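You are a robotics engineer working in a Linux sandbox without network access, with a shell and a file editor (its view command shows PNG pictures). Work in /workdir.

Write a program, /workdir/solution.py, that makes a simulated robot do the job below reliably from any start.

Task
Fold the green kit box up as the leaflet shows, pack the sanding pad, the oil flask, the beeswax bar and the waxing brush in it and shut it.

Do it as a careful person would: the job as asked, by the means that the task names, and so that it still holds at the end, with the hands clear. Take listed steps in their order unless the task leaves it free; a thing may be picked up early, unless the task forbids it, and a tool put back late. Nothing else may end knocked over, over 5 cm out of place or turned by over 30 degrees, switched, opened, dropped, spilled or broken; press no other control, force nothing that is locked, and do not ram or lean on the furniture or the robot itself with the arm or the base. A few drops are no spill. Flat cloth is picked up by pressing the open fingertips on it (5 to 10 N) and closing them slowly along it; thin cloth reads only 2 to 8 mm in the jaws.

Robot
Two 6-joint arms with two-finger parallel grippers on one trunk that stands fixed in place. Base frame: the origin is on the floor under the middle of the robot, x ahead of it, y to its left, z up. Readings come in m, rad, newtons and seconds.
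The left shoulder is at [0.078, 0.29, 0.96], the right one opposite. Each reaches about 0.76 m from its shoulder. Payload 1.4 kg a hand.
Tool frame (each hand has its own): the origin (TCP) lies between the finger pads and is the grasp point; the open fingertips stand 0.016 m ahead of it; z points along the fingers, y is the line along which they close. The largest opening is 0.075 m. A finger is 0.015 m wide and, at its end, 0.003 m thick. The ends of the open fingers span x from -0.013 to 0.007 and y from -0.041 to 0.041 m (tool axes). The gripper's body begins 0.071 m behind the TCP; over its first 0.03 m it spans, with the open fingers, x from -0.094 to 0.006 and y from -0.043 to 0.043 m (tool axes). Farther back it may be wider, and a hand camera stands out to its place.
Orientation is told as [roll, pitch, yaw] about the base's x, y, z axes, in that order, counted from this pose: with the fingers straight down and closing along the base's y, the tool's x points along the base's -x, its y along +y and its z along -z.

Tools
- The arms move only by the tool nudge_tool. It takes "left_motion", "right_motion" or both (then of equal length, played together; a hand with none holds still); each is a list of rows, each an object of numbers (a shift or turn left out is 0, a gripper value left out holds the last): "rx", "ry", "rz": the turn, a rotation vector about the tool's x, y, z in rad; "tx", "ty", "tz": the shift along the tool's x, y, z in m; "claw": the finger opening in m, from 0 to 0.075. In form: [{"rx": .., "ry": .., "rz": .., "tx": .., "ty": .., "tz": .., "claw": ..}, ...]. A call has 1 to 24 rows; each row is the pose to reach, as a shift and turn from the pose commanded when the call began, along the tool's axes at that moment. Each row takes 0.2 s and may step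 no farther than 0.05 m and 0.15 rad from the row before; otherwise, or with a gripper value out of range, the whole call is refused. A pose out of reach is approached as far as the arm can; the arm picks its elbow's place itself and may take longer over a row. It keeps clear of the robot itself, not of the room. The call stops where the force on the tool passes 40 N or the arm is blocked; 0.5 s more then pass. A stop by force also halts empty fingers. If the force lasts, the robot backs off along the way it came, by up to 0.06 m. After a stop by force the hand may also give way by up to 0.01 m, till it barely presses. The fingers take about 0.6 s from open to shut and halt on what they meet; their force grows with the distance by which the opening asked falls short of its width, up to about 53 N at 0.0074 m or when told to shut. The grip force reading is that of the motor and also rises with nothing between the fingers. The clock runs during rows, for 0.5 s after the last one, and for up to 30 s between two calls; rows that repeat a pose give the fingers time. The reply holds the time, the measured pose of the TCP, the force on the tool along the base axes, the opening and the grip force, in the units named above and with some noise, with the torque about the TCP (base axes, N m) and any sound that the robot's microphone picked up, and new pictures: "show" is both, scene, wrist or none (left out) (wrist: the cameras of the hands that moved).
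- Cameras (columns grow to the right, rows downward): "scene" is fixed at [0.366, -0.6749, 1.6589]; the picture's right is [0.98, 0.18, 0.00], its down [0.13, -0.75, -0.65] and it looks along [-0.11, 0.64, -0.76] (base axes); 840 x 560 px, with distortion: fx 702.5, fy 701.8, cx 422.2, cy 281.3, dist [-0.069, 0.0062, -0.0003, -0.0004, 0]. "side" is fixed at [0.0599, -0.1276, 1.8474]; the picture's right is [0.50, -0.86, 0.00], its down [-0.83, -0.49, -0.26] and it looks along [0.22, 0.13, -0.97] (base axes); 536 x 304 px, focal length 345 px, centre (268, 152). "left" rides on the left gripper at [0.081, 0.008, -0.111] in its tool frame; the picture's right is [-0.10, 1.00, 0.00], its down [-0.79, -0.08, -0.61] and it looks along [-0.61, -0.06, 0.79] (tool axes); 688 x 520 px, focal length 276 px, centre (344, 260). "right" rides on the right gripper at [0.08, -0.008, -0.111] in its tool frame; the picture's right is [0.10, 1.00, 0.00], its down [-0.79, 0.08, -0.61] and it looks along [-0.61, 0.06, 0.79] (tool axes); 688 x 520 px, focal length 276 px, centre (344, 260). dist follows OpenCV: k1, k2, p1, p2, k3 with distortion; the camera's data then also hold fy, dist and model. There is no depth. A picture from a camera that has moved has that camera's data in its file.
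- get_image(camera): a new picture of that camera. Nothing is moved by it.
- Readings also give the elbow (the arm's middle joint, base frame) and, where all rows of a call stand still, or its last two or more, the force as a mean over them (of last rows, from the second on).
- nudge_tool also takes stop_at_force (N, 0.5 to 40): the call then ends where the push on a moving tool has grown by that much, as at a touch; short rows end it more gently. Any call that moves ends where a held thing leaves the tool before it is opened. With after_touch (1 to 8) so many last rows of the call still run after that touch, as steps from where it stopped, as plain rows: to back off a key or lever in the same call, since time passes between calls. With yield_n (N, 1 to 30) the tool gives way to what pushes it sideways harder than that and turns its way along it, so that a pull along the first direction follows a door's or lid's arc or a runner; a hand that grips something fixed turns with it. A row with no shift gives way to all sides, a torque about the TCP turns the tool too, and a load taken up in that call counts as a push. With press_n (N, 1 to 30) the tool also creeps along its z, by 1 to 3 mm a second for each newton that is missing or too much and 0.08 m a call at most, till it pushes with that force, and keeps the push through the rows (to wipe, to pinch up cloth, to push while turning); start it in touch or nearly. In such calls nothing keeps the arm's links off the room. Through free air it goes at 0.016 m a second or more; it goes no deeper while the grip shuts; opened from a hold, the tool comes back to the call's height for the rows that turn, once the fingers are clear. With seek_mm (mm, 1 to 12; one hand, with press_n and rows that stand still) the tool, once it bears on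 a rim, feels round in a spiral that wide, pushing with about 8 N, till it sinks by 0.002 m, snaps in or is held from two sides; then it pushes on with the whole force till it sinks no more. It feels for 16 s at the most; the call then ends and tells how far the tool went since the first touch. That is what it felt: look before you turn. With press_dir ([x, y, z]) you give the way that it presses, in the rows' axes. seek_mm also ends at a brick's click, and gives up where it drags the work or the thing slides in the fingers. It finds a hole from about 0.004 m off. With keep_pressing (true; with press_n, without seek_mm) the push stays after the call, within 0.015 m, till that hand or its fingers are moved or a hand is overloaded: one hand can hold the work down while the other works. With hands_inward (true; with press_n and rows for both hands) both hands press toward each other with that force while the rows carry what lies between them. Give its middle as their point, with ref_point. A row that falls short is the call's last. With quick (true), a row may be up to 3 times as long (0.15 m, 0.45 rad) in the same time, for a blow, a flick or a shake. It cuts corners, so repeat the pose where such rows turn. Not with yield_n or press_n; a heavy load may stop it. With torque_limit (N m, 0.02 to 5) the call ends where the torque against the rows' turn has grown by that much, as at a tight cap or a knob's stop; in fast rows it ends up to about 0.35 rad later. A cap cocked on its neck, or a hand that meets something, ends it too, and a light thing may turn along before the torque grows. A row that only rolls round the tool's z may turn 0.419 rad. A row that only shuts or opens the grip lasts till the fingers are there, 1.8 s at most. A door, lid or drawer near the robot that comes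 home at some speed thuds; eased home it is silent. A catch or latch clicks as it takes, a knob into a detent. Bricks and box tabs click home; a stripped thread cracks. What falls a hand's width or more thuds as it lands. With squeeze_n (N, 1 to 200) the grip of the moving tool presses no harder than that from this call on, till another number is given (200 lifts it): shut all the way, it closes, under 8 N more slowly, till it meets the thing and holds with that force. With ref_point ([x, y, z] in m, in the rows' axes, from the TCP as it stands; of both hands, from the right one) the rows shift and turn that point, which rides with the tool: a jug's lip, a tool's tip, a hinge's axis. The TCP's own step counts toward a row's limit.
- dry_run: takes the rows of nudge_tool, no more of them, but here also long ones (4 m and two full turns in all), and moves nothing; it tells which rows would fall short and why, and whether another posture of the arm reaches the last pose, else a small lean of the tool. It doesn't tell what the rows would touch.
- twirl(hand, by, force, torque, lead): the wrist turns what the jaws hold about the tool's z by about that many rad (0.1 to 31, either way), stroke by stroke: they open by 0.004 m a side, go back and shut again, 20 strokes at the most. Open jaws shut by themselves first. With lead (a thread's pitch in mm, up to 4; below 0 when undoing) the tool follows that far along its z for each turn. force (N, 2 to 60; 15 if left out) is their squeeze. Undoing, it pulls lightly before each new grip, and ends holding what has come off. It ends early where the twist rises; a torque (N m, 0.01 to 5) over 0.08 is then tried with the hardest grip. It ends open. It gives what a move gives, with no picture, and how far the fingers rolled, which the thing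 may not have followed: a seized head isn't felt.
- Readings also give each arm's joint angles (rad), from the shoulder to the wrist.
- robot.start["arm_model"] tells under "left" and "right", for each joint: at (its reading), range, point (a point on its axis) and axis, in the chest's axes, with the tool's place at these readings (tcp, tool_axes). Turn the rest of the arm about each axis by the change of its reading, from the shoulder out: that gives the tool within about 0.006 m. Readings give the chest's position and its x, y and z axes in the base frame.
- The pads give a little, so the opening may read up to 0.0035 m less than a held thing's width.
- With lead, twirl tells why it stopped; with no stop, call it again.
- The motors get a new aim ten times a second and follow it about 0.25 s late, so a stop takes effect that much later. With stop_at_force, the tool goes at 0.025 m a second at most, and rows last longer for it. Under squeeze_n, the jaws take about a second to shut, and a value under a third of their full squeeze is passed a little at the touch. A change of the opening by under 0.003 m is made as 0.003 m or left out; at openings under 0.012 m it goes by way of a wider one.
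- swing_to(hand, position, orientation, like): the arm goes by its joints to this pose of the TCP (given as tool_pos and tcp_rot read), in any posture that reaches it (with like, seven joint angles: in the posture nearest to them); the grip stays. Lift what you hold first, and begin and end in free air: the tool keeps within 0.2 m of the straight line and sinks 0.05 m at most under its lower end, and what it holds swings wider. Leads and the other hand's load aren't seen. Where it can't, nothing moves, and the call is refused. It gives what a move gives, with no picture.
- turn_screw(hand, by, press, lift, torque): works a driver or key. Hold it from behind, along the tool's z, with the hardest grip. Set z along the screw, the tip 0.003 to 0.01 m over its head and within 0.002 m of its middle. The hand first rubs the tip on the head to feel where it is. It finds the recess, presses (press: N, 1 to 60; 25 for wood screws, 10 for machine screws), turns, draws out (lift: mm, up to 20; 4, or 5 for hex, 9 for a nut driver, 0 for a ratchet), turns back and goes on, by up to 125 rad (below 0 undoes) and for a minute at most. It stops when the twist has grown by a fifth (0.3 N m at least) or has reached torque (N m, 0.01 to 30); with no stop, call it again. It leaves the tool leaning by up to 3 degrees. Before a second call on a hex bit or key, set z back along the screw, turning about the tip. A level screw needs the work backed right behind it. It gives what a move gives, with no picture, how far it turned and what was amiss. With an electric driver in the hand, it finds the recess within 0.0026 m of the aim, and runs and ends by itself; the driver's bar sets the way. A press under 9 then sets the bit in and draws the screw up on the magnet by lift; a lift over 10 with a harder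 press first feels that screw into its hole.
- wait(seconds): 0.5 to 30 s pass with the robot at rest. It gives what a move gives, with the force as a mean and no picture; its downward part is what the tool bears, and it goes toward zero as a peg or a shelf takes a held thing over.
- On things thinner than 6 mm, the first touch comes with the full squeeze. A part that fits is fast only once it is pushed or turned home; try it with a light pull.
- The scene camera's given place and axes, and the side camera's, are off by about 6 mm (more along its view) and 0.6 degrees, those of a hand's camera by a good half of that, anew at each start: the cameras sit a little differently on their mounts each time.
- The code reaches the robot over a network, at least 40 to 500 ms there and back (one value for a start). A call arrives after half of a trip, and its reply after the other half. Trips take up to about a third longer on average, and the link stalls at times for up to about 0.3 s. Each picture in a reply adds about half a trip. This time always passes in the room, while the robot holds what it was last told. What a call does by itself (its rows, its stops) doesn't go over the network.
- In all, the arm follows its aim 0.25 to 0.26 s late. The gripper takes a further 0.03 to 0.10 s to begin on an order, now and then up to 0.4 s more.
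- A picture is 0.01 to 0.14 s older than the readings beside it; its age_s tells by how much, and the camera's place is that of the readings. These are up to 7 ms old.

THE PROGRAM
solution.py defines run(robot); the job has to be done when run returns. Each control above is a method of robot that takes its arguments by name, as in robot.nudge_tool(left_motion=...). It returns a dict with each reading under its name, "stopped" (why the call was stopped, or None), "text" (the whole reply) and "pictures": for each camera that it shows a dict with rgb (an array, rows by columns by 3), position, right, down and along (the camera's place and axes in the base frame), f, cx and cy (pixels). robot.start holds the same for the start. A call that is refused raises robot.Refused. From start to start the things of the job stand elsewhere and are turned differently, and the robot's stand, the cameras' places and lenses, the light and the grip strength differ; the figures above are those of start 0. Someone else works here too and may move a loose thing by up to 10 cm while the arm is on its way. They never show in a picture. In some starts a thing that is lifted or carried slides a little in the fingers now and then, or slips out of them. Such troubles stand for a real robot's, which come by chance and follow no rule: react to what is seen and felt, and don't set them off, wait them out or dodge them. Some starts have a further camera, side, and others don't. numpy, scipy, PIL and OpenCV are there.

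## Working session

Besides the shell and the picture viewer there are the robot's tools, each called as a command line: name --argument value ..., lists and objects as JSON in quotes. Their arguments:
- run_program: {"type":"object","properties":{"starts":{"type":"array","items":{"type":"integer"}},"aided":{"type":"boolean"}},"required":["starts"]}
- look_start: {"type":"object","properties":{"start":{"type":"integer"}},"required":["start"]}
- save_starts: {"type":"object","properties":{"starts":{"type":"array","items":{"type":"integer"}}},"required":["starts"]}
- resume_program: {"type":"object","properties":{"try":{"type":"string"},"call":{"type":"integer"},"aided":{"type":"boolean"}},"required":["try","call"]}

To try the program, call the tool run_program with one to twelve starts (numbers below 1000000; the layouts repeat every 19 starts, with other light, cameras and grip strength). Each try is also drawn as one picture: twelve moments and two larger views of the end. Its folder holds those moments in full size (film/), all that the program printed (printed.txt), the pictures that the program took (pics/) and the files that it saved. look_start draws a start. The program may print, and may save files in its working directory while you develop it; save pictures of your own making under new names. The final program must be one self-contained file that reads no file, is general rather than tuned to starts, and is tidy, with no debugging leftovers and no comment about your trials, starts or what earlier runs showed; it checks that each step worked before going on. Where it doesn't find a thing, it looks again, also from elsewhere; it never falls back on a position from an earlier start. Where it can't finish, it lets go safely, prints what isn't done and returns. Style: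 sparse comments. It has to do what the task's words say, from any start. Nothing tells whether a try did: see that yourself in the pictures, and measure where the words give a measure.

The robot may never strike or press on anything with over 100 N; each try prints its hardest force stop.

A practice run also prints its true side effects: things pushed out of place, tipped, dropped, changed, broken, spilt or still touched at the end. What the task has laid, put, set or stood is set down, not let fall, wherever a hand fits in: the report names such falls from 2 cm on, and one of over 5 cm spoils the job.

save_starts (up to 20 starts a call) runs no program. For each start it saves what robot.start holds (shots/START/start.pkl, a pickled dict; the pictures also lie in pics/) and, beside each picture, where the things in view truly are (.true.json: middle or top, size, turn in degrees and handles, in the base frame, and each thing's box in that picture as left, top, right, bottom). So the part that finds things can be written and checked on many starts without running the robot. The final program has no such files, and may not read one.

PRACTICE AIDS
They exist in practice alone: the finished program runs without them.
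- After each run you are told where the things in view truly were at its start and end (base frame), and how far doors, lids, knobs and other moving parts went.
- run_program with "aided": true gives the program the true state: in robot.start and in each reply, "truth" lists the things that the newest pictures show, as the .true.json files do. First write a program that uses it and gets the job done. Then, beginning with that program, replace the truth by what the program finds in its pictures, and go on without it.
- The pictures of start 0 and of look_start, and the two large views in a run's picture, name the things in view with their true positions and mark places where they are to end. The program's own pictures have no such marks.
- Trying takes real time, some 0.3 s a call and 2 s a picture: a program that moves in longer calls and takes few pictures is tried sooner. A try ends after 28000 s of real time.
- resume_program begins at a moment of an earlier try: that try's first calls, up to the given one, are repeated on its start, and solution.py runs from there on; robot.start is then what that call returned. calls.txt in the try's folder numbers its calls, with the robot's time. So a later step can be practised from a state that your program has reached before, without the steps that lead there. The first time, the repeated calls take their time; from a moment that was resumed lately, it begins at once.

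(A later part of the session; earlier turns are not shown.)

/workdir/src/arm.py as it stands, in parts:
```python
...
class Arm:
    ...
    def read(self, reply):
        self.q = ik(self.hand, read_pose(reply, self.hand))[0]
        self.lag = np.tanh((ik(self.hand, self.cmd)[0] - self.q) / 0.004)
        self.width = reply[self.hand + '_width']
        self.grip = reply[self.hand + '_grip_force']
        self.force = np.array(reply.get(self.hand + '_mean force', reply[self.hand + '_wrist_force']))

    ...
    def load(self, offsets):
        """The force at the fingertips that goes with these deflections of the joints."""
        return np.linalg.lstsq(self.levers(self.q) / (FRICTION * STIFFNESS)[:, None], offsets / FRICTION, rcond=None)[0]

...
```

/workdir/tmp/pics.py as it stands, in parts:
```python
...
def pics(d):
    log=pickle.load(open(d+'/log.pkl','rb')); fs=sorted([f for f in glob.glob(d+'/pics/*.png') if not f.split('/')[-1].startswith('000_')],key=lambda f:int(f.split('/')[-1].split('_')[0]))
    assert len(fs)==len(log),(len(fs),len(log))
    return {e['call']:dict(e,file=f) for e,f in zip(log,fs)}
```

```bash
cd /workdir; cat src/survey.py src/dev.py; cat mk.sh res.sh
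```

```text
# ---------------------------------------------------------------- getting to know the place
ALL_CAMERAS = ('scene', 'side') + HANDS
DEPTH = 0.375  # of the table, in front of the leaflet


def find_box(rig, pictures):
    sight = rig.sight
    sight.locate([(picture, sight.camera(picture.camera)) for picture in pictures])
    return max([sight.fit(picture) for picture in sorted(pictures, key=lambda picture: picture.camera in HANDS)])


def seek_box(rig):
    rig.clear()
    for spot in ((0.4, 0.15), (0.4, 0), (0.45, 0.25)):
        if find_box(rig, rig.pictures(*ALL_CAMERAS)) > 0.6:
            return
        look_at(rig, 'left', (*spot, TABLE))
    raise Trouble('the box is not to be seen')


def find_leaflet(rig, pictures):
    """The pose of the leaflet, from the line along which table turns into paper; just behind the blank if that isn't seen."""
    cell, length = 0.004, 105
    near = rig.box.pose[0, 3] + 0.05
    grid = np.stack(np.meshgrid(np.arange(0, 0.3, cell), np.arange(-0.45, 0.45, cell), [0], indexing='ij'), -1)[:, :, 0]
    best = (0.08, frame(turn(EY, 33), (rim(rig.box)[:, 0].max() + 0.02, rig.box.pose[1, 3], TABLE)))
    for yaw in range(-12, 13):
        F = frame(turn(EZ, yaw), (near, rig.box.pose[1, 3], TABLE))
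        votes, weights = 0, 0.2
        for picture in pictures:
            uv = picture.project(rig.sight.camera(picture.camera), apply(F, grid.reshape(-1, 3))).reshape(*grid.shape[:2], 2)
            red, green, blue = (sample(picture.rgb[..., i], uv) + 5 for i in range(3))
            pale, clear = blue / np.maximum(red, green), sample(picture.clear, uv)
            weight = clear[4:] * clear[:-4] * (1 if picture.camera == 'scene' else 0.3)
            votes += weight * np.clip(np.minimum(np.log(blue[4:] / blue[:-4]), 2 * (pale[4:] - pale[:-4])), -0.1, 0.3)
            weights += weight
        score = cv2.blur(votes / weights, (length, 3), borderType=cv2.BORDER_CONSTANT) * (1 - grid[2:-2, :, 0])
        i, j = np.unravel_index(score.argmax(), score.shape)
        if score[i, j] > best[0]:
            best = score[i, j], frame(turn(EZ, yaw) @ turn(EY, 33), apply(F, grid[i + 2, j]))
    return best[1]


def viewing(hand, target, option, aside=-0.01):
    swing, lean, roll, distance = option
    way = BASES[hand] - target
    R = turn(EZ, deg(np.arctan2(way[1], way[0])) + swing) @ turn(EY, lean) @ turn(EZ, 180 - swing + roll) @ DOWN
    return at_point(R, target, (aside, 0, distance))


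def look_at(rig, hand, target, poorness=lambda C: 0.0, distances=(0.08, 0.12, 0.17)):
    """Brings the hand's camera over the target, where its view is the least poor."""
    arm, options = rig.arms[hand], []
    for option in product((0, 35, -35), (0, 17, 34, 50), (0, 40, -40, 80, -80), distances):
        T = viewing(hand, np.array(target), option, 0.02)
        if rig.reach_cost(hand, T)[0] < 3:
            effort = 4 * np.linalg.norm(T[:3, 3] - arm.pose[:3, 3]) + 0.4 * np.linalg.norm(logm(T[:3, :3].T @ arm.pose[:3, :3]))
            options.append((effort + poorness(T @ arm.camera_mount()) + rig.tries * rig.dice.random(), T))
    T, _ = rig.choose(hand, options, lambda T: [Step(T, OPEN)], rig.spheres(other(hand)), free=True)
    if T is not None:
        rig.travel(hand, T, OPEN)


def look_at_folds(rig, hand, names, before):
    """Goes to where the edges in the picture tell most about these folds, away from the places that it has looked from."""
    box, lens, rival = rig.box, rig.sight.lenses[hand], rig.spheres(other(hand))[0]
    moved = [name for name in NAMES if set(names) & set(lineage(name))]

    def poorness(C):
        pts, _, across, owner = visible_edges(lens, C, box, moved)
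        rays = (pts - C[:3, 3])[:, None] * np.linspace(0.2, 1, 9)[:, None] + C[:3, 3]
        free = gaps_between(np.c_[rays.reshape(-1, 3), np.full(rays.size // 3, 0.015)], rival).reshape(-1, 9).min(1) > 0
        shifts = edge_slopes(lens, C, box, pts, across, owner, False)[free][:, [8 + NAMES.index(name) for name in names]]
        telling = np.minimum(1, (2 * shifts) ** 2).sum(0).min()
        return 30 / (2 + telling) + sum(6 * np.exp(-(np.linalg.norm(C[:3, 3] - place) / 0.08) ** 2) for place in before)
    look_at(rig, hand, np.mean([apply(box.frames[name], PANELS[name].outline.mean(0)) for name in names], 0), poorness, (0.07, 0.11))


def inspect(rig, choices, judge=support, sure=4.5):
    """Measures some folds, from further places till the pictures leave no doubt. Each choice is a list of guesses."""
    names, seen, before, hand = [name for guesses in choices for name in guesses[0]], [], [], rig.worker
    for left in (3, 2, 1, 0):
        rig.sight.loosen(0.002)
        pictures = rig.sight.aligned(rig.pictures(hand, *([] if seen else ['scene'])), names)
        seen += pictures
        margin = min([rig.sight.decide(seen, guesses, judge) for guesses in choices]) if seen else 0
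        if margin > sure or not left:
            break
        before.append(rig.sight.camera(hand)[:3, 3])
        if left == 2 and not seen:
            seek_box(rig)
        if left == 1 and not rig.holder:
            hand = other(hand)
        look_at_folds(rig, hand, names, before)
    for picture in pictures:
        rig.sight.fit(picture)
    rig.checked(choices, margin, len(before))


def see_items(rig, hand, names, slant=1.45):
    """Notes and gives the poses of those items that the hand's camera shows well from where it is."""
    picture, found = rig.pictures(hand)[0], {}
    rig.sight.fit(picture)
    eye = rig.sight.camera(hand)[:3, 3]
    for name, (fit, pose) in spot_items(rig.sight, picture, names).items():
        packed = name in rig.items and name != rig.wanted and is_packed(rig, name)
        if fit > (0.55 if packed else 0.38) and np.linalg.norm(eye - pose[:3, 3]) < min(0.42, slant * (eye[2] - TABLE)):
            found[name] = pose @ ITEMS[name].reversed if packed and pose[:3, 0] @ rig.items[name][:3, 0] < 0 else pose
    rig.items.update(found)
    rig.spotted(found, hand)
    return found


def look_down_at(rig, hand, spot):
    if hand != rig.worker:
        rig.park(rig.worker)
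    rig.worker = hand
    look_at(rig, hand, spot, lambda C: 20 * (1 + unit(spot - C[:3, 3])[2]) + 20 * abs(C[2, 3] - TABLE - 0.26))


def find_items(rig, names):
    """Looks for the items from near by: where they last were, where the fixed cameras show them, then all over the table."""
    missing = list(names)

    def spots():
        yield from (rig.items[name][:3, 3] for name in list(missing) if name in missing and name in rig.items)
        yield np.array([0.42, -0.2, TABLE])
        for hand in HANDS:
            rig.travel(hand, home_pose(hand))
        for picture in rig.pictures('scene', 'side'):
            yield from (pose[:3, 3] for name, (_, pose) in spot_items(rig.sight, picture, list(missing)).items() if name in missing)
        yield rig.box.pose[:3, 3]
        yield from (np.array([x, y, TABLE]) for y, x in product((-0.25, -0.05, 0.15, -0.42, 0.35), (0.62, 0.3, 0.46)))

    if rig.items and missing:
        for name in see_items(rig, rig.worker, missing):
            missing.remove(name)
    for spot in spots() if missing else ():
        look_down_at(rig, HANDS[int(spot[1] < 0.05)], spot)
        for name in see_items(rig, rig.worker, missing, 1.45 + 0.6 * (spot[0] > 0.6)):
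            missing.remove(name)
        if not missing:
            return
    if missing:
        raise Trouble('could not find the ' + ', the '.join(missing))


def calibrate(rig, hand):
    """The hand looks at the blank in several postures, which shows how far its readings are off."""
    s = 1 if hand == 'left' else -1
    for spot, wish in (((0, -0.03), (0, 0, 0)), ((0, -0.08), (-50 * s, 35, -70 * s)), ((0, -0.03), (0, 35, 0)), ((0, 0), (55 * s, 35, 80 * s)), ((0, -0.03), (0, 12, 95 * s))):
        target = apply(rig.box.pose, (*spot, 0))
        options = [(((np.array(change) / (25, 10, 25, 0.03)) ** 2).sum(), np.r_[wish, 0.11] + change)
                   for change in product((0, 25, -25), (0, 10, 20), (0, 25, -25), (0, 0.04))]
        option, _ = rig.choose(hand, options, lambda o: [Step(viewing(hand, target, o), OPEN)], rig.spheres(other(hand)), 12, True)
        if option is not None:
            rig.travel(hand, viewing(hand, target, option), OPEN)
            rig.look(hand)

import pickle, base64, zlib, time
np.set_printoptions(precision=1, suppress=True, linewidth=170)
LOG = None
def say(*a): print(*a, file=LOG, flush=True) if LOG else print(*a)
def short(n): return ''.join(w[0] for w in n.split()) if ' ' in n else n[:2]
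EDGE = {(372, 185): .165}
class Spy:
    def __init__(self, robot, g): self.robot, self.g, self.start, self.Refused = robot, g, robot.start, robot.Refused; self.cmd = {h: g.arms[h].cmd for h in HANDS}
    def get_image(self, **k): r = self.robot.get_image(**k); self.g.seen(r); return r
    def wait(self, **k): r = self.robot.wait(**k); self.g.seen(r); return r
    def swing_to(self, **k):
        r = self.robot.swing_to(**k); self.g.seen(r); h = k['hand']; say('  SWING', h, r['stopped'])
        self.cmd[h] = read_pose({h + '_tool_pos': k['position'], h + '_tcp_rot': k['orientation']}, h); return r
    def nudge_tool(self, **k):
        rows = {h: [(self.cmd[h] @ frame(expm([w['r' + c] for c in 'xyz']), [w['t' + c] for c in 'xyz']), w.get('claw')) for w in k[h + '_motion']] for h in HANDS if h + '_motion' in k}
        r = self.robot.nudge_tool(**k); self.g.seen(r)
        for h in rows: self.cmd[h] = read_pose(r, h) if r['stopped'] else rows[h][-1][0]
        self.g.record.append(dict(call=self.g.calls, rows=rows, opt={a: b for a, b in k.items() if 'motion' not in a}, reply={a: b for a, b in r.items() if a != 'pictures'}))
        if r['stopped']:
            self.cmd = {h: read_pose(r, h) for h in HANDS}
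            say('  STOPPED', r['stopped'])
            for h in rows: say('  STOP call', self.g.calls, h, 'rows', len(rows[h]), 'q', deg(ik(h, read_pose(r, h))[0]), 'last', deg(ik(h, rows[h][-1][0])[0]))
        return r
def dump(g):
    d = {k: v for k, v in g.__dict__.items() if k not in ('robot', 'reply', 'arms', 'sight', 'holding', 'log', 'record')}
    s = g.holding
    d.update(arm_dicts={h: dict(a.__dict__) for h, a in g.arms.items()}, sight_dict={k: v for k, v in g.sight.__dict__.items() if k not in ('arms', 'known', 'last', 'lenses')}, hold_state=s and (s.T, s.claw, s.push, s.point))
    return pickle.dumps(d)
def restore(g, data):
    g.__dict__.update(pickle.loads(data))
    g.arms = {h: Arm.__new__(Arm) for h in HANDS}; g.sight = Sight.__new__(Sight)
    g.sight.__dict__.update(g.__dict__.pop('sight_dict'), arms=g.arms, known=(None, None), lenses={h: Lens(h, dict(f=276, cx=344, cy=260, rgb=np.zeros((520, 688), bool))) for h in HANDS})
    for k, v in dict(items={}, wanted=None, carrying=None, worker='right', span=None).items(): g.__dict__.setdefault(k, v)
    for h, d in g.__dict__.pop('arm_dicts').items(): g.arms[h].__dict__.update(d, x=g.sight.x[Sight.PARTS[h]])
    s = g.__dict__.pop('hold_state'); g.holding = s and Step(*s)
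    return g
class DevRig(Rig):
    parts = 1; verbose = True; blind = False; help = False; tries = 0; dice = np.random.default_rng(0)
    def __init__(self, robot, state=None):
        self.calls = 0; self.true = dict.fromkeys(PANELS, 0.0); self.things = {}; self.log = []
        if state: restore(self, zlib.decompress(base64.b64decode(state))); self.clicks = 0; self.reply = robot.start
        else: Rig.__init__(self, robot)
        self.record = []; self.robot = Spy(robot, self)
        self.calls -= 1; self.seen(robot.start)
    def mark(self, name):
        open(f'ck_{name}_{self.calls}.txt', 'w').write(base64.b64encode(zlib.compress(dump(self))).decode())
        say('MARK', name, self.calls, 't', self.time, self.status())
        if name in ('packed', 'shut') and 'green kit box' in self.things: say('ITEMS', *[(k.split()[1], (apply(inv(self.true_pose()), t['centre']) * 1000).round()) for k, t in self.things.items() if k in ITEMS])
    def seen(self, r):
        self.calls += 1; self.time = r.get('time', getattr(self, 'time', 0))
        if 'click' in r['text'] or 'thud' in r['text']: say('  SOUND', [l for l in r['text'].split('\n') if 'click' in l or 'thud' in l])
        for x in r.get('truth') or []:
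            if 'now' in x: self.true[x['name'][14:].replace('lid wing', 'wing').replace('lid flap', 'flap')] = x['now']
            else: self.things[x['name']] = x
        t = {x['name'][14:]: x for x in r.get('truth') or []}
        if 'back wall' not in t and not self.sight.tipped and 'centre' in t.get('lid flap', {}):
            b = rad(np.arange(0, 92, 0.5)); l, f = rad(self.true['lid']), rad(self.true['flap']); B = self.true_pose(); c = apply(inv(B), t['lid flap']['centre'])
            z = 0.0015 + .053 * np.sin(b) + .1378 * np.sin(b + l) + .0222 * np.sin(b + l + f); y = -.0741 - .053 * np.cos(b) - .1378 * np.cos(b + l) - .0222 * np.cos(b + l + f)
            self.true['back wall'] = deg(b[np.argmin((z - c[2]) ** 2 + (y - c[1]) ** 2)])
    def true_pose(self):
        b = self.things['green kit box']
        return frame(turn(EZ, b['yaw'] + 180), (*b['centre'][:2], TABLE))
    def peek(self):
        self.sight.expect({k: v for k, v in self.true.items() if k != 'base'}, 1.0)
        if self.blind: B = self.true_pose(); self.sight.x[56:59] = B[0, 3], B[1, 3], np.arctan2(B[1, 0], B[0, 0])
    def status(self):
        if 'green kit box' not in self.things: return ''
        b = self.things['green kit box']
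        return ' '.join(f'{short(k)}={v:.0f}' for k, v in self.true.items() if abs(v) > 1.5) + f" | {b['centre'][0]:.3f} {b['centre'][1]:.3f} {b['yaw']:.0f}" + (f" tilt {b['tilt']}" if b['tilt'] else '')
    def belief(self):
        b = self.box
        return ' '.join(f'{short(k)}={v:.0f}' for k, v in b.angles.items() if abs(v) > 1.5) + f" | {b.pose[0, 3]:.3f} {b.pose[1, 3]:.3f} {deg(wrap(self.sight.x[58] + np.pi)):.0f}"
    def trace(self, h, s):
        if self.verbose:
            a = self.arms[h]; B = self.box.pose[:3, :3]
            want = ' '.join(f'{short(k)}:{v:.0f}' for k, v in s.box.angles.items() if abs(v - self.box.angles[k]) > 2) if s.box else ''
            say(f'   {self.calls} {h[0]} {want} err', (apply(a.pose, s.point) - apply(s.T, s.point)) @ B * 1000, 'load', a.load(a.spring - a.q) @ B, f'w {a.width * 1000:.0f}/{-1 if s.claw is None else s.claw * 1000:.0f} g {a.grip:.0f}', self.status())
    def held_state(self):
        if self.holder:
            a = self.arms[self.holder]; say('   holder', self.holder, 'tip err', (apply(a.pose, self.holding.point) - apply(self.holding.T, self.holding.point)) * 1000, 'load', a.load(a.spring - a.q), 'F', a.force)
    def planned(self, hand, what, option, cost, steps_of):
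        tight = {}; reach = 0; self.held_state()
        for s in steps_of(option):
            c, q = self.reach_cost(hand, s.T); reach = max(reach, c); self.room_cost(hand, s, q, self.spheres(other(hand)))
            for k, v in self.tight.items(): tight[k] = min(v, tight.get(k, 1))
        say(f'{hand[0]} {what}', str(option).replace('np.float64', ''), f'cost {cost:.1f} reach {reach:.1f}', {k: round(v * 1000) for k, v in tight.items() if v < 0})
    def pictures(self, *cams):
        out = Rig.pictures(self, *cams)
        for i, p in enumerate(out): self.log.append(dict(cam=p.camera, call=self.calls - len(out) + 1 + i, state=zlib.compress(dump(self))))
        return out
    def look(self, *cams):
        tips = {h: apply(inv(self.box.pose), tip_of(self.arms[h].pose)) for h in cams if h in HANDS}
        f = max(self.sight.fit(picture) for picture in self.pictures(*cams))
        say(f'  {self.calls} look', *cams, f'{f:.2f}', *[(apply(inv(self.box.pose), tip_of(self.arms[h].pose)) - t) * 1000 for h, t in tips.items()], self.errors())
        return f > 0.6
    def errors(self):
        if 'green kit box' not in self.things: return ''
        B = self.true_pose(); b = self.box
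        return ('' if self.sight.tipped else f'pose {(b.pose[:2, 3] - B[:2, 3]) * 1000} {deg(wrap(self.sight.x[58] - np.arctan2(B[1, 0], B[0, 0]))):.1f} ') + ' '.join(f'{short(k)}:{b.angles[k]:.0f}/{v:.0f}' for k, v in self.true.items() if abs(v - b.angles[k]) > 3.5)
    def checked(self, choices, margin, views):
        b = self.box
        bad = [n for c in choices for n in c[0] if abs(sum(self.true[k] - b.angles[k] for k in c[0])) > 8]
        say('=>', self.calls, self.status(), f'|| m {margin:.0f} v{views}', self.errors(), 'BADEST' if bad else '')
        if bad and self.help: self.sight.expect({n: self.true[n] for n in bad}, 3)
    def spotted(self, found, hand):
        out = []
        for k, F in found.items():
            t = self.things.get(k)
            if t and 'green kit box' in self.things:
                D = inv(frame(turn(EZ, t['yaw']), t['centre'])) @ self.true_pose() @ inv(self.box.pose) @ F
                out.append(f"{k.split()[1]} {(D[:2, 3] * 1000).round()} {(deg(np.arctan2(D[1, 0], D[0, 0])) + 90) % (360 if 'flask' in k else 180) - 90:.0f}" + (f" tilt {t['tilt']}" if t.get('tilt') else ''))
        say(f'  {self.calls} see', hand[0], *out)
    def true_slip(self, name, F):
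        t = self.things.get(name)
        return '' if not t or 'green kit box' not in self.things else apply(inv(F) @ self.box.pose @ inv(self.true_pose()), t['centre']) * 1000
    def travel(self, h, T, claw=None):
        Rig.travel(self, h, T, claw)
        if self.travel_cost > 12: say(f'  TRAVEL {h} cost {self.travel_cost:.0f}')
    def snap(self, *cams): self.pictures(*cams)
def run(robot):
    global LOG
    LOG = open('log.txt', 'w')
    g = DevRig(robot, STATE)
    try: play(g)
    except Trouble as e: say('TROUBLE', e); print('TROUBLE', e)
    except Exception:
        import traceback; say('CRASH', traceback.format_exc())
    finally:
        say('END', g.calls, g.time, g.status())
        pickle.dump(g.log, open('log.pkl', 'wb')); pickle.dump((g.record, {h: a.__dict__ for h, a in g.arms.items()}), open('record.pkl', 'wb'))
STATE = None
#!/bin/bash
cd /workdir; for f in kin arm box geo eye items rig survey fold place $(ls src | grep -E '^(pack|shut|job)\.py' | sed 's/.py//' | awk '{a[$0]=1} END{split("pack shut job",o); for(i=1;i<4;i++) if(a[o[i]]) print o[i]}') dev "$@"; do cat src/$f.py; done > solution.py; python3 -m py_compile solution.py
#!/bin/bash
# res.sh RUN MARK files... : build with a saved state
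f=$(ls /workdir/runs/$1*/ck_$2_*.txt); echo $f; shift 2
cd /workdir; ./mk.sh "$@"; echo "STATE = '$(cat $f)'" >> solution.py
```

```bash
cd /workdir; cat pl.sh sum.sh tr.sh; ./pl.sh 045_start25 packed 75 210
```

```text
#!/bin/bash
# pl.sh RUN MARK nlines width : the log after a mark, compact
awk -v m="MARK $2" 'f{print} index($0,m)==1{f=1}' /workdir/runs/$1/log.txt | sed -E 's/fw=(89|9.) wt=8. iw=9. //g; s/[lr](s|fe|be|w)=(7[5-9]|8.|9.) //g; s/ +/ /g; s/\[ /[/g; s/np.float64//g; s/load \[[^]]*\] //; s/; the commanded.*//; s/\.([] ])/\1/g' | head -${3:-30} | cut -c1-${4:-130}
#!/bin/bash
# overview of a run without the traces
for d in /workdir/runs/$1*; do echo "== $(basename $d)"; grep -v "^   [0-9]\|holder\|STOP call\|^  [0-9]* look" $d/log.txt | sed -E 's/fw=(89|9.) wt=8. iw=9. //g; s/[lr]s=(89|9.) //g; s/[lr]fe=(89|90) //g; s/[lr]be=8[6-9] //g; s/ \| 0\.[0-9]+ 0\.[0-9]+ -?[0-9]+//; s/pose \[[^]]*\] -?[0-9.]+//; s/\(.(base|lid|wall top)., /(/; s/ reach 0\.[0-9]//; s/ \{\}//; s/; the commanded.*//; s/, /,/g' | cut -c1-${2:-140} | awk '/^=>/{printf " %s", $0; next} {printf "\n%s", $0}' ; echo; done
#!/bin/bash
# tr.sh RUN from to : the traces of some calls
awk -v a=$2 -v b=$3 '{n=$1+0; if($1=="=>")n=$2; if(n>0)c=n; if(c>=a&&c<=b)print}' /workdir/runs/$1/log.txt | sed -E 's/fw=(89|9.) wt=8. iw=9. //g; s/[lr]be=(8[6-9]|90) //g; s/ \| 0\.[0-9]+ 0\.[0-9]+ -?[0-9]+//; s/ +/ /g; s/\[ /[/g' | cut -c1-${4:-150}
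ITEMS ('pad', array([40., 20., 12])) ('flask', array([-37., -37., 12])) ('bar', array([44., -32., 12])) ('brush', array([-40., 23., 12]))
 1025 look left 0.69 [-0.9 1 -1.1] pose [-22 2.6] -0.6 
 1026 l err [-2 2.5 -1.6] w 0/-1 g 42 bw=11 fl=53 | 0.425 0.288 -166
 holder left tip err [-0.2 1.3 -3.6] F [1.4 2.7 18.2]
r shut the lid ((-0.025, 50, -30, 180, 45, 20), ('wall top', (0.0035, 0), -230, 38, 270)) cost 28.4 reach 20.1 {}
l tuck (0, 35, 0, 0) cost 0.0
 1029 look right 0.34 [0.1 0 -0.4] pose [-22 2.6] -0.6 
 1031 look scene side 0.88 pose [-22 1] -1.3 
 1032 r err [-3.3 -0.8 -4.6] w 0/-1 g 45 bw=11 fl=53 | 0.425 0.288 -166
 1033 r bw:55 err [2.5 3.8 7.2] w 0/0 g 46 bw=55 li=5 fl=53 | 0.425 0.288 -166
 1034 r bw:80 err [0.3 2.3 9.6] w 36/35 g 0 bw=77 li=8 fl=52 | 0.425 0.288 -166
 1035 r bw:90 li:10 err [-2.4 1.5 -2.5] w 70/70 g 0 bw=90 li=11 fl=52 | 0.425 0.288 -166
 1036 r li:30 err [-0.8 -3.2 -5.7] w 70/70 g 0 bw=90 li=28 fl=52 | 0.425 0.288 -166
 1037 r li:43 err [-1.2 -2.9 -6.5] w 70/70 g 0 bw=90 li=43 fl=52 | 0.425 0.288 -166
 1038 r li:56 err [-3.9 -1.7 -8.1] w 70/70 g 0 bw=90 li=56 fl=52 | 0.425 0.288 -166
 1042 r li:67 err [-3.5 -0.9 -7.2] w 70/70 g 0 bw=90 li=65 fl=52 | 0.425 0.289 -166
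 1044 look scene left 0.80 [6.7 -3.3 0.1] pose [-24.3 1 ] -0.1 lbe:84/90 rbe:84/90
 1045 l bw:88 li:68 err [-0.6 -1.9 -1.2] w 0/0 g 42 bw=90 li=65 fl=52 | 0.425 0.289 -166
 1046 l bw:88 li:68 err [-0.3 1.3 1 ] w 0/0 g 42 bw=90 li=65 fl=52 | 0.425 0.289 -166
 1047 l bw:88 li:68 err [-0 0.2 0.8] w 0/0 g 42 bw=90 li=65 fl=53 | 0.425 0.289 -166
 1048 l bw:88 li:68 fl:65 err [-0.4 0.7 -0.9] w 0/0 g 41 bw=90 li=66 fl=66 | 0.425 0.289 -166
 1049 l bw:88 li:68 fl:78 err [-0.3 -0.1 -1.4] w 0/0 g 42 bw=90 li=66 fl=81 | 0.425 0.289 -166
 1050 l bw:88 li:68 fl:88 err [-0.6 0.4 -0.8] w 0/0 g 42 bw=90 li=67 fl=90 | 0.425 0.289 -166
 1051 l bw:87 li:69 fl:97 err [-1.6 -2.8 -0.3] w 0/0 g 42 bw=85 li=73 fl=97 | 0.425 0.289 -166
 1052 l bw:87 li:71 fl:101 err [-0.9 -2.2 -0.4] w 0/0 g 42 bw=86 li=74 fl=101 | 0.425 0.289 -166
 1053 l bw:87 li:74 fl:100 err [-0.8 -2.7 1.7] w 0/0 g 41 bw=86 li=76 fl=102 | 0.425 0.289 -166
 1054 l bw:87 li:77 fl:99 err [-0.6 -1.9 2.8] w 0/0 g 42 bw=86 li=78 fl=99 | 0.425 0.289 -166
 1056 r bw:87 li:93 err [-2.3 -10.7 16.5] w 70/70 g 0 bw=86 li=78 fl=94 | 0.425 0.289 -166
 1057 r err [-2.1 -10.6 18.4] w 70/70 g 0 bw=86 li=78 fl=94 | 0.426 0.290 -166
 SWING left None
 SWING right None
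 SWING left None
 SWING right None
=> 1093 bw=86 li=76 fl=93 | 0.431 0.302 -166 || m 0 v3 pose [-19.2 -8.8] -179.6 bw:92/86 li:93/76 fl:87/93 lbe:84/89 rbe:84/89 BADEST
 SWING left None
 SWING right None
MARK shut 1101 t 1713.1 bw=86 li=76 fl=93 | 0.431 0.302 -166
ITEMS ('pad', array([39., 20., 12])) ('flask', array([-37., -37., 12])) ('bar', array([43., -31., 12])) ('brush', array([-41., 24., 12]))
END 1101 1713.1 bw=86 li=76 fl=93 | 0.431 0.302 -166
```

```bash
cd /workdir; ./pl.sh 045_start36 packed 40 210; ls runs/045_start25 runs/045_start25/film
```

```text
ITEMS ('pad', array([-41., 23., 12])) ('flask', array([-39., -34., 12])) ('bar', array([41., -30., 12])) ('brush', array([38., 22., 12]))
 839 look right 0.89 [-1.6 -2.4 0.5] pose [-9.4 -3.7] -0.2 
 840 r err [1.3 2.2 -2.4] w 0/-1 g 33 bw=12 fl=52 | 0.430 -0.040 0
 holder right tip err [-2.9 -6.5 -6.9] F [-0.6 -0.7 17.5]
l shut the lid ((0, 50, 15, 0, 45, 0), ('wall top', (0.0035, 0), -113, 46, 45)) cost 6.6 reach 0.0 {}
r tuck (0, 35, 0, 90) cost 0.0
 843 look left 0.21 [-0.3 0.8 -0.1] pose [-9.4 -3.7] -0.2 
 845 look scene side 0.77 pose [-8.6 -1.8] -0.1 
 846 l err [6 2.4 -2.9] w 0/-1 g 38 bw=13 li=3 fl=52 | 0.430 -0.040 0
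 847 l bw:54 err [0.2 1.8 3.8] w 0/0 g 39 bw=51 li=8 fl=52 | 0.430 -0.040 0
 848 l bw:79 err [-3.4 0.7 4.6] w 35/35 g 0 bw=74 li=11 fl=52 | 0.430 -0.040 0
 849 l bw:90 li:10 err [-1.1 2.7 1.1] w 70/70 g 0 bw=90 li=12 fl=52 | 0.430 -0.040 0
 850 l li:30 err [-1.9 -2.7 -2.4] w 70/70 g 0 bw=90 li=28 fl=52 | 0.430 -0.040 0
 851 l li:43 err [-1.7 -2.5 -2.5] w 70/70 g 0 bw=90 li=42 fl=52 | 0.430 -0.040 0
 852 l li:56 err [-0.5 -2.1 -3.9] w 70/70 g 0 bw=90 li=55 fl=52 | 0.430 -0.040 0
 856 l li:67 err [-0.6 -0.9 -3.3] w 70/70 g 0 bw=90 li=65 fl=52 | 0.430 -0.041 0
 858 look scene right 0.88 [-1.6 -2.6 0.6] pose [-9.4 -2.3] -0.2 lbe:83/90 rbe:81/90
 859 r bw:87 li:69 err [1.1 0.8 -1.1] w 0/0 g 33 bw=90 li=65 fl=52 | 0.430 -0.041 0
 860 r bw:87 li:69 err [-0.4 -0.9 0.2] w 0/0 g 33 bw=90 li=65 fl=52 | 0.430 -0.041 0
 861 r bw:87 li:69 err [0.2 0.6 -1.5] w 0/0 g 32 bw=90 li=66 fl=54 | 0.430 -0.041 0
 862 r bw:87 li:69 fl:62 err [1.4 2.4 -2.1] w 0/0 g 33 bw=90 li=67 fl=62 | 0.430 -0.042 0
 863 r bw:87 li:69 fl:78 err [1.4 -0.5 -0.6] w 0/0 g 33 bw=90 li=66 fl=83 | 0.430 -0.042 0
 864 r bw:87 li:69 fl:88 err [2.2 -2.1 -0.7] w 0/0 g 34 bw=90 li=67 fl=94 | 0.430 -0.042 0
 865 r bw:87 li:70 fl:97 err [0.7 -3.8 0.5] w 0/0 g 33 bw=86 li=71 fl=99 | 0.430 -0.042 0
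 866 r bw:87 li:71 fl:101 err [0.4 -3.4 1.6] w 0/0 g 33 bw=86 li=74 fl=100 | 0.430 -0.042 0
 867 r bw:87 li:74 fl:100 err [0.4 0 2.7] w 0/0 g 33 bw=86 li=77 fl=93 | 0.430 -0.041 0
 868 r bw:87 li:77 fl:99 err [-1 0 0.3] w 0/0 g 33 bw=86 li=80 fl=94 | 0.430 -0.041 0
 870 l bw:87 li:93 err [-1.2 -4.2 -2.2] w 70/70 g 0 bw=88 li=94 fl=86 | 0.430 -0.042 0
 871 l err [-0.2 -6.2 -3.1] w 70/70 g 0 bw=88 li=95 fl=85 | 0.430 -0.041 0
 SWING left None
 SWING right None
=> 882 bw=88 li=94 fl=85 | 0.430 -0.041 0 || m 31 v0 pose [-9.6 -1.5] -0.3 li:91/94 lbe:83/90 rbe:81/90 
 SWING left None
 SWING right None
MARK shut 890 t 1405.8 bw=88 li=94 fl=85 | 0.430 -0.041 0
ITEMS ('pad', array([-41., 23., 12])) ('flask', array([-39., -34., 12])) ('bar', array([41., -30., 12])) ('brush', array([39., 23., 12]))
END 890 1405.8 bw=88 li=94 fl=85 | 0.430 -0.041 0
runs/045_start25:
calls.txt
ck_back_554.txt
ck_backears_399.txt
ck_cal_34.txt
ck_folded_707.txt
ck_frontears_297.txt
ck_packed_1023.txt
ck_peeled_65.txt
ck_rolled_347.txt
ck_shut_1101.txt
ck_sides_257.txt
ck_square2_361.txt
ck_tray_361.txt
ck_wings_644.txt
film
film.png
log.pkl
log.txt
pics
printed.txt
record.pkl
solution.py

runs/045_start25/film:
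00_0s.png
01_95s.png
02_302s.png
03_474s.png
04_660s.png
05_964s.png
06_1053s.png
07_1195s.png
08_1353s.png
09_1630s.png
10_1701s.png
11_1713s.png
```

```bash
cd /workdir; cat tmp/pics.py; cat sheet.py | head -30; python3 - <<'E'
import sys; sys.path.insert(0,'tmp')
import pickle
L=pickle.load(open('runs/045_start25/log.pkl','rb'))
print([(e['call'],e['cam']) for e in L[-16:]])
E
ls runs/045_start25/pics | tail -40 | grep png | tr '\n' ' '; grep -E "^ +10(4|5|6|7|8|9)[0-9] " runs/045_start25/log.txt | tail -3
```

```text
import pickle,glob,re
def pics(d):
    log=pickle.load(open(d+'/log.pkl','rb')); fs=sorted([f for f in glob.glob(d+'/pics/*.png') if not f.split('/')[-1].startswith('000_')],key=lambda f:int(f.split('/')[-1].split('_')[0]))
    assert len(fs)==len(log),(len(fs),len(log))
    return {e['call']:dict(e,file=f) for e,f in zip(log,fs)}
import sys,glob,cv2,numpy as np
# usage: sheet.py run pattern cols scale [x0 y0 x1 y1] [from to]
run,pat,cols,sc=sys.argv[1],sys.argv[2],int(sys.argv[3]),float(sys.argv[4])
run=sorted(glob.glob(f'/workdir/runs/{run}*'))[0]
fs=[]
for p in pat.split(','): fs+=sorted(glob.glob(f'{run}/{p}.png'))
a=list(map(int,sys.argv[5:]))
if len(a) in (2,6): fs=fs[a[-2]:a[-1]]
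ims=[]
for f in fs:
    im=cv2.imread(f)
    if len(a)>=4: im=im[a[1]:a[3],a[0]:a[2]]
    im=cv2.resize(im,None,fx=sc,fy=sc,interpolation=cv2.INTER_AREA if sc<1 else cv2.INTER_CUBIC)
    im=(255*(im/255.)**0.8).astype('u1')
    cv2.putText(im,f.split('/')[-1][:-4],(3,14),0,0.5,(0,255,255),1)
    ims.append(im)
H=max(i.shape[0] for i in ims);W=max(i.shape[1] for i in ims)
ims=[cv2.copyMakeBorder(i,0,H-i.shape[0],0,W-i.shape[1],0) for i in ims]
while len(ims)%cols: ims.append(np.zeros_like(ims[0]))
cv2.imwrite('/workdir/tmp/a.png',np.vstack([np.hstack(ims[k:k+cols]) for k in range(0,len(ims),cols)]))
print(len(fs))
[(1067, 'left'), (1068, 'scene'), (1070, 'left'), (1071, 'scene'), (1080, 'scene'), (1081, 'side'), (1082, 'left'), (1083, 'right'), (1085, 'scene'), (1086, 'side'), (1087, 'left'), (1088, 'right'), (1090, 'left'), (1091, 'scene'), (1092, 'right'), (1093, 'scene')]
919_left.png 924_right.png 928_left.png 932_left.png 936_right.png 940_left.png 944_left.png 948_right.png 952_left.png 956_left.png 961_right.png 965_left.png 969_left.png 973_right.png 977_left.png 981_left.png 985_right.png 989_left.png 993_left.png 998_right.png    1054 l bw:87 li:77 fl:99 err [-0.6 -1.9  2.8] load [ 1.  -2.9  0.9] w 0/0 g 42 fw=90 wt=86 iw=93 bw=86 li=78 fl=99 ls=89 lw=88 lfe=90 lbe=89 rs=90 rw=89 rfe=90 rbe=89 | 0.425 0.289 -166
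   1056 r bw:87 li:93 err [ -2.3 -10.7  16.5] load [  4.7   5.6 -17.6] w 70/70 g 0 fw=89 wt=86 iw=93 bw=86 li=78 fl=94 ls=89 lw=88 lfe=90 lbe=89 rs=90 rw=89 rfe=90 rbe=89 | 0.425 0.289 -166
   1057 r  err [ -2.1 -10.6  18.4] load [  4.5   5.2 -17.6] w 70/70 g 0 fw=89 wt=86 iw=93 bw=86 li=78 fl=94 ls=89 lw=88 lfe=90 lbe=89 rs=90 rw=89 rfe=90 rbe=89 | 0.426 0.290 -166
```

```bash
cd /workdir; cat > tmp/show.py <<'E'
import sys,cv2,numpy as np
sys.path.insert(0,'/workdir/tmp')
from pics import pics
# show.py RUN cols scale call call ...
P=pics('/workdir/runs/'+sys.argv[1]); cols=int(sys.argv[2]); sc=float(sys.argv[3]); ims=[]
for c in sys.argv[4:]:
    c,*crop=c.split(':')
    im=cv2.imread(P[int(c)]['file'] if c.isdigit() else __import__('glob').glob(f'/workdir/runs/{sys.argv[1]}/film/{c[1:]}_*')[0])
    if crop: x0,y0,x1,y1=map(int,crop[0].split(',')); im=im[y0:y1,x0:x1]
    im=cv2.resize(im,(int(688*sc),int(520*sc)),interpolation=cv2.INTER_AREA if im.shape[1]>688*sc else cv2.INTER_CUBIC)
    im=(255*(im/255.)**0.8).astype('u1'); cv2.putText(im,c,(3,14),0,0.5,(0,255,255),1); ims.append(im)
while len(ims)%cols: ims.append(np.zeros_like(ims[0]))
cv2.imwrite('/workdir/tmp/a.png',np.vstack([np.hstack(ims[k:k+cols]) for k in range(0,len(ims),cols)]))
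E
python3 tmp/show.py 045_start25 3 0.72 1044 1067 1068:200,100,600,400 1090 1092 f11
```

```text
(no output)
```

View /workdir/tmp/a.png

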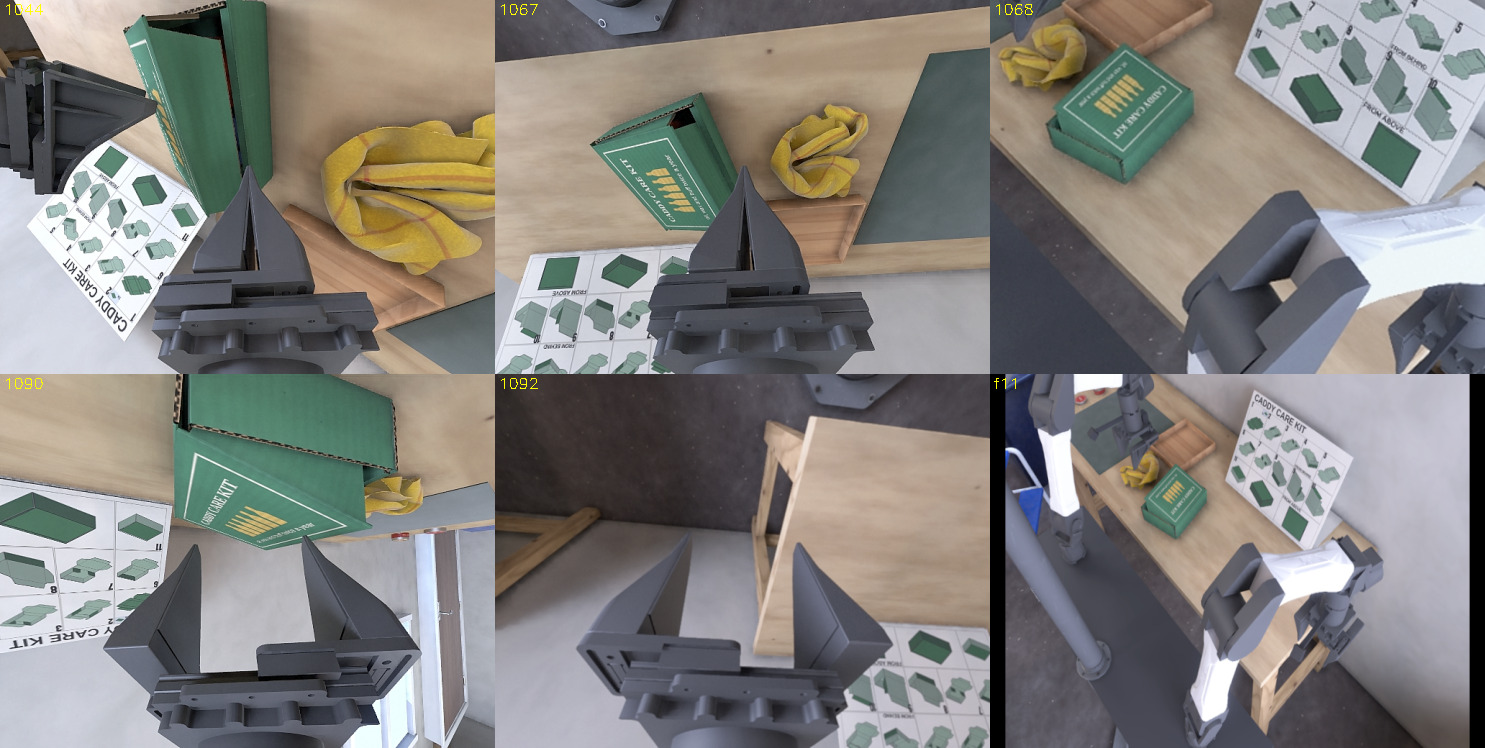

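```bash
cd /workdir; python3 tmp/show.py 045_start25 2 1.0 1044:150,0,450,300 1067:120,110,380,330 1068:240,140,420,280 1090:220,0,600,260; python3 - <<'E'
import pickle,numpy as np
rec,_=pickle.load(open('/workdir/runs/045_start25/record.pkl','rb'))
for r in rec:
    if r['call'] in (1054,1055,1056,1057):
        for t in r['reply']['truth']:
            if any(k in t['name'] for k in ('lid','wall top')) or t['name']=='green kit box': print(r['call'],{k:v for k,v in t.items() if k in('name','centre','now','tilt','yaw')})
E
```

```text
1054 {'name': 'green kit box', 'centre': [0.425, 0.289, 0.741], 'yaw': -166.0, 'tilt': 0}
1054 {'name': 'green kit box lid flap', 'centre': [0.411, 0.345, 0.81], 'now': 99.0}
1054 {'name': 'green kit box wall top', 'centre': [0.408, 0.358, 0.795], 'now': 86.2}
1054 {'name': 'green kit box lid', 'centre': [0.428, 0.278, 0.813], 'now': 78.0}
1054 {'name': 'green kit box right lid wing', 'centre': [0.341, 0.265, 0.795], 'now': 88.9}
1055 {'name': 'green kit box', 'centre': [0.425, 0.289, 0.741], 'yaw': -166.0, 'tilt': 0}
1055 {'name': 'green kit box lid', 'centre': [0.428, 0.279, 0.813], 'now': 78.5}
1055 {'name': 'green kit box wall top', 'centre': [0.408, 0.358, 0.795], 'now': 86.2}
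1055 {'name': 'green kit box lid flap', 'centre': [0.411, 0.347, 0.809], 'now': 93.5}
1055 {'name': 'green kit box right lid wing', 'centre': [0.341, 0.266, 0.794], 'now': 88.9}
1056 {'name': 'green kit box', 'centre': [0.425, 0.289, 0.741], 'yaw': -166.0, 'tilt': 0}
1056 {'name': 'green kit box lid', 'centre': [0.428, 0.279, 0.813], 'now': 78.4}
1056 {'name': 'green kit box wall top', 'centre': [0.408, 0.358, 0.795], 'now': 86.2}
1056 {'name': 'green kit box lid flap', 'centre': [0.411, 0.348, 0.809], 'now': 93.6}
1056 {'name': 'green kit box right lid wing', 'centre': [0.341, 0.266, 0.794], 'now': 88.9}
1057 {'name': 'green kit box', 'centre': [0.426, 0.29, 0.741], 'yaw': -166.0, 'tilt': 0}
1057 {'name': 'green kit box lid', 'centre': [0.428, 0.279, 0.813], 'now': 78.4}
1057 {'name': 'green kit box wall top', 'centre': [0.408, 0.359, 0.795], 'now': 86.2}
1057 {'name': 'green kit box lid flap', 'centre': [0.411, 0.348, 0.809], 'now': 93.6}
1057 {'name': 'green kit box right lid wing', 'centre': [0.342, 0.266, 0.794], 'now': 88.9}
```

View /workdir/tmp/a.png

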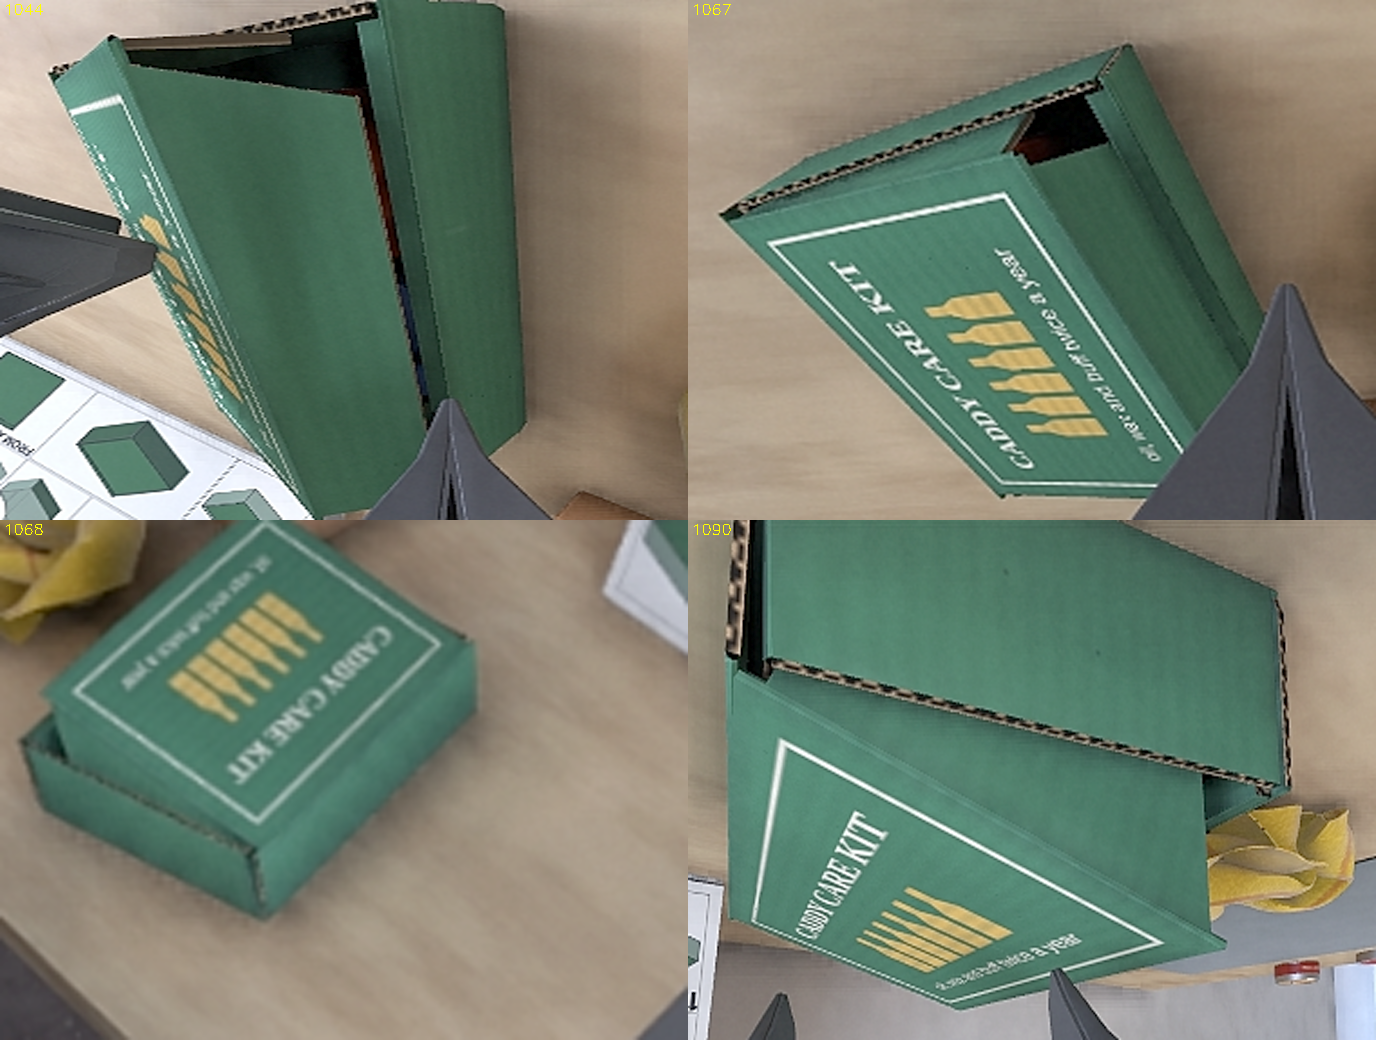

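```bash
cd /workdir; ./pl.sh 045_start37 packed 48 170; python3 - <<'E'
import pickle
L=pickle.load(open('/workdir/runs/045_start37/log.pkl','rb'))
print([(e['call'],e['cam'][:2]) for e in L if e['call']>int(open('/workdir/runs/045_start37/log.txt').read().split('MARK packed ')[1].split()[0])-3][:20])
E
```

```text
ITEMS ('pad', array([-41., 24., 12])) ('flask', array([46., 26., 12])) ('bar', array([-36., -26., 12])) ('brush', array([40., -33., 12]))
 734 look left 0.72 [-0.1 0 -0.8] pose [-6 -3] -1.1 bw:17/11 lbe:84/78 rbe:84/73
 735 l err [-0.5 0.8 -0.3] w 0/-1 g 44 bw=11 fl=52 rbe=73 | 0.360 0.233 -177
 holder left tip err [-2.8 1.8 -2.1] F [1.5 -0.2 17.8]
r shut the lid ((0, 50, -15, 180, 45, 20), ('wall top', (0.0035, 0), -220, 46, 270)) cost 8.2 reach 0.0 {}
l tuck (0, 35, 0, 0) cost 0.0
 738 look right 0.39 [0.2 0.2 0.4] pose [-6 -4] -1.1 bw:17/12 lbe:84/78 rbe:84/73
 740 look scene side 0.80 pose [-3.9 -4.1] -0.8 bw:17/12 lbe:84/78 rbe:84/73
 741 r err [-4.2 -1.1 -4 ] w 0/-1 g 44 bw=12 fl=53 rbe=73 | 0.360 0.234 -177
 742 r bw:55 err [1.5 0.8 3.3] w 0/0 g 44 bw=16 li=56 fl=52 rbe=73 | 0.360 0.234 -177 tilt 2
 743 r bw:80 err [1.6 2.8 6.1] w 35/35 g 0 bw=14 li=88 fl=52 rbe=73 | 0.360 0.234 -177
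 744 r bw:90 li:10 err [2.1 3.6 12.7] w 70/70 g 1 bw=14 li=90 fl=82 | 0.360 0.234 -177
 745 r li:30 err [6.2 -15.1 -0.8] w 70/70 g 4 bw=21 li=87 fl=118 lbe=100 | 0.361 0.235 -177
 746 r li:43 err [11.7 -22.2 7.8] w 71/70 g 7 bw=21 li=87 fl=120 lbe=101 | 0.365 0.242 -176
SETBACK the right hand did not go where it was told
 SWING right None
 SWING left None
 SWING left None
 SWING right None
=> 778 bw=9 li=39 fl=60 | 0.366 0.239 -177 || m 0 v3 pose [-10.7 -130.4] 94.6 bw:96/9 li:47/39 fl:52/60 BADEST
 780 look right 0.14 [0.2 -1.1 0.8] pose [-10.7 -130.4] 94.6 bw:96/9 li:47/39 fl:52/60
 782 look scene side 0.00 pose [-10.7 -130.4] 94.6 bw:96/9 li:47/39 fl:52/60
SETBACK the box is not where it was
 SWING left None
 SWING right None
 SWING left None
 SWING right None
=> 813 bw=16 li=50 fl=67 | 0.362 0.239 180 || m 0 v3 pose [-16.5 -117.5] 97.8 bw:95/16 fl:52/67 BADEST
 816 look right 0.15 [-0 -1 0.6] pose [-16.5 -117.5] 97.8 bw:95/16 fl:52/67
 818 look scene side 0.17 pose [-16.5 -117.5] 97.8 bw:95/16 fl:52/67
SETBACK the box is not where it was
 SWING left None
 SWING right None
 SWING left None
 SWING right None
=> 849 bw=17 li=51 fl=68 | 0.361 0.239 179 || m 0 v3 pose [-20 -111.2] 98.2 bw:95/17 li:47/51 fl:52/68 BADEST
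 852 look right 0.12 [0.2 -1 0.5] pose [-20 -111.2] 98.2 bw:95/17 fl:52/68
 854 look scene side 0.17 pose [-20 -111.2] 98.2 bw:95/17 fl:52/68
SETBACK the box is not where it was
 SWING left None
 SWING right None
 SWING left None
 SWING right None
=> 885 bw=18 li=51 fl=70 | 0.360 0.239 178 || m 0 v3 pose [-23.4 -107.3] 98.7 bw:95/18 li:46/51 fl:52/70 BADEST
TROUBLE could not shut the lid
END 885 1462.1 bw=18 li=51 fl=70 | 0.360 0.239 178
[(732, 'le'), (734, 'le'), (738, 'ri'), (739, 'sc'), (740, 'si'), (756, 'ri'), (757, 'sc'), (759, 'ri'), (760, 'sc'), (769, 'sc'), (770, 'si'), (771, 'le'), (772, 'ri'), (774, 'ri'), (775, 'sc'), (777, 'le'), (778, 'sc'), (780, 'ri'), (781, 'sc'), (782, 'si')]
```

```bash
cd /workdir; python3 - <<'E'
import pickle,glob
for d in sorted(glob.glob('/workdir/runs/045_*')):
    rec,_=pickle.load(open(d+'/record.pkl','rb'))
    marks=[(int(l.split()[2]),l.split()[1]) for l in open(d+'/log.txt') if l.startswith('MARK')]
    now={}; out=[]
    hist={}
    for r in rec:
        for t in r['reply'].get('truth') or []:
            if 'now' in t: now[t['name'][14:]]=t['now']
        hist[r['call']]=(round(now.get('left back ear',0)),round(now.get('right back ear',0)),round(now.get('back wall',0)))
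    for c,m in marks:
        if m in('backears','back','wings','folded','packed'): out.append(f"{m} {hist[max(k for k in hist if k<=c)]}")
    print(d[-7:],*out)
    if d.endswith('37'):
        last=None
        for c,v in hist.items():
            if c>400 and c<742 and (last is None or abs(v[1]-last[1])>1): print('   ',c,v,end=''); last=v
        print(marks)
E
```

```text
start19 backears (82, 84, 0) back (82, 84, 17) wings (82, 84, 15) folded (82, 84, 16)
start20 backears (83, 84, 0) back (83, 84, 19) wings (82, 84, 15) folded (82, 84, 16)
start21 backears (82, 84, 0) back (82, 84, 82) wings (82, 84, 14) folded (81, 84, 14)
start23 backears (82, 83, 0)
start25 backears (84, 84, 0) back (84, 85, 18) wings (83, 84, 14) folded (83, 82, 14) packed (81, 85, 11)
start26
start27 backears (83, 84, 0) back (83, 84, 83) wings (82, 84, 18) folded (81, 83, 17)
start29 backears (83, 86, 0) back (83, 86, 82) wings (83, 86, 14) folded (83, 86, 14)
start30 backears (85, 86, 0) back (85, 86, 24) wings (84, 85, 26)
start35 backears (83, 84, 0) back (83, 85, 76) wings (85, 85, 39) folded (82, 84, 17)
start36 backears (84, 82, 0) back (84, 82, 82) wings (83, 81, 12) folded (83, 81, 12) packed (83, 81, 12)
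start37 backears (85, 84, 0) back (85, 84, 17) wings (85, 84, 15) folded (84, 83, 17) packed (78, 73, 11)
    401 (85, 84, 0)    447 (87, 87, 54)    448 (89, 89, 84)    449 (85, 84, 24)    698 (78, 77, 15)    700 (78, 74, 12)[(36, 'cal'), (66, 'peeled'), (211, 'sides'), (243, 'frontears'), (289, 'rolled'), (305, 'tray'), (319, 'square2'), (353, 'backears'), (454, 'back'), (526, 'wings'), (602, 'folded'), (732, 'packed')]
```

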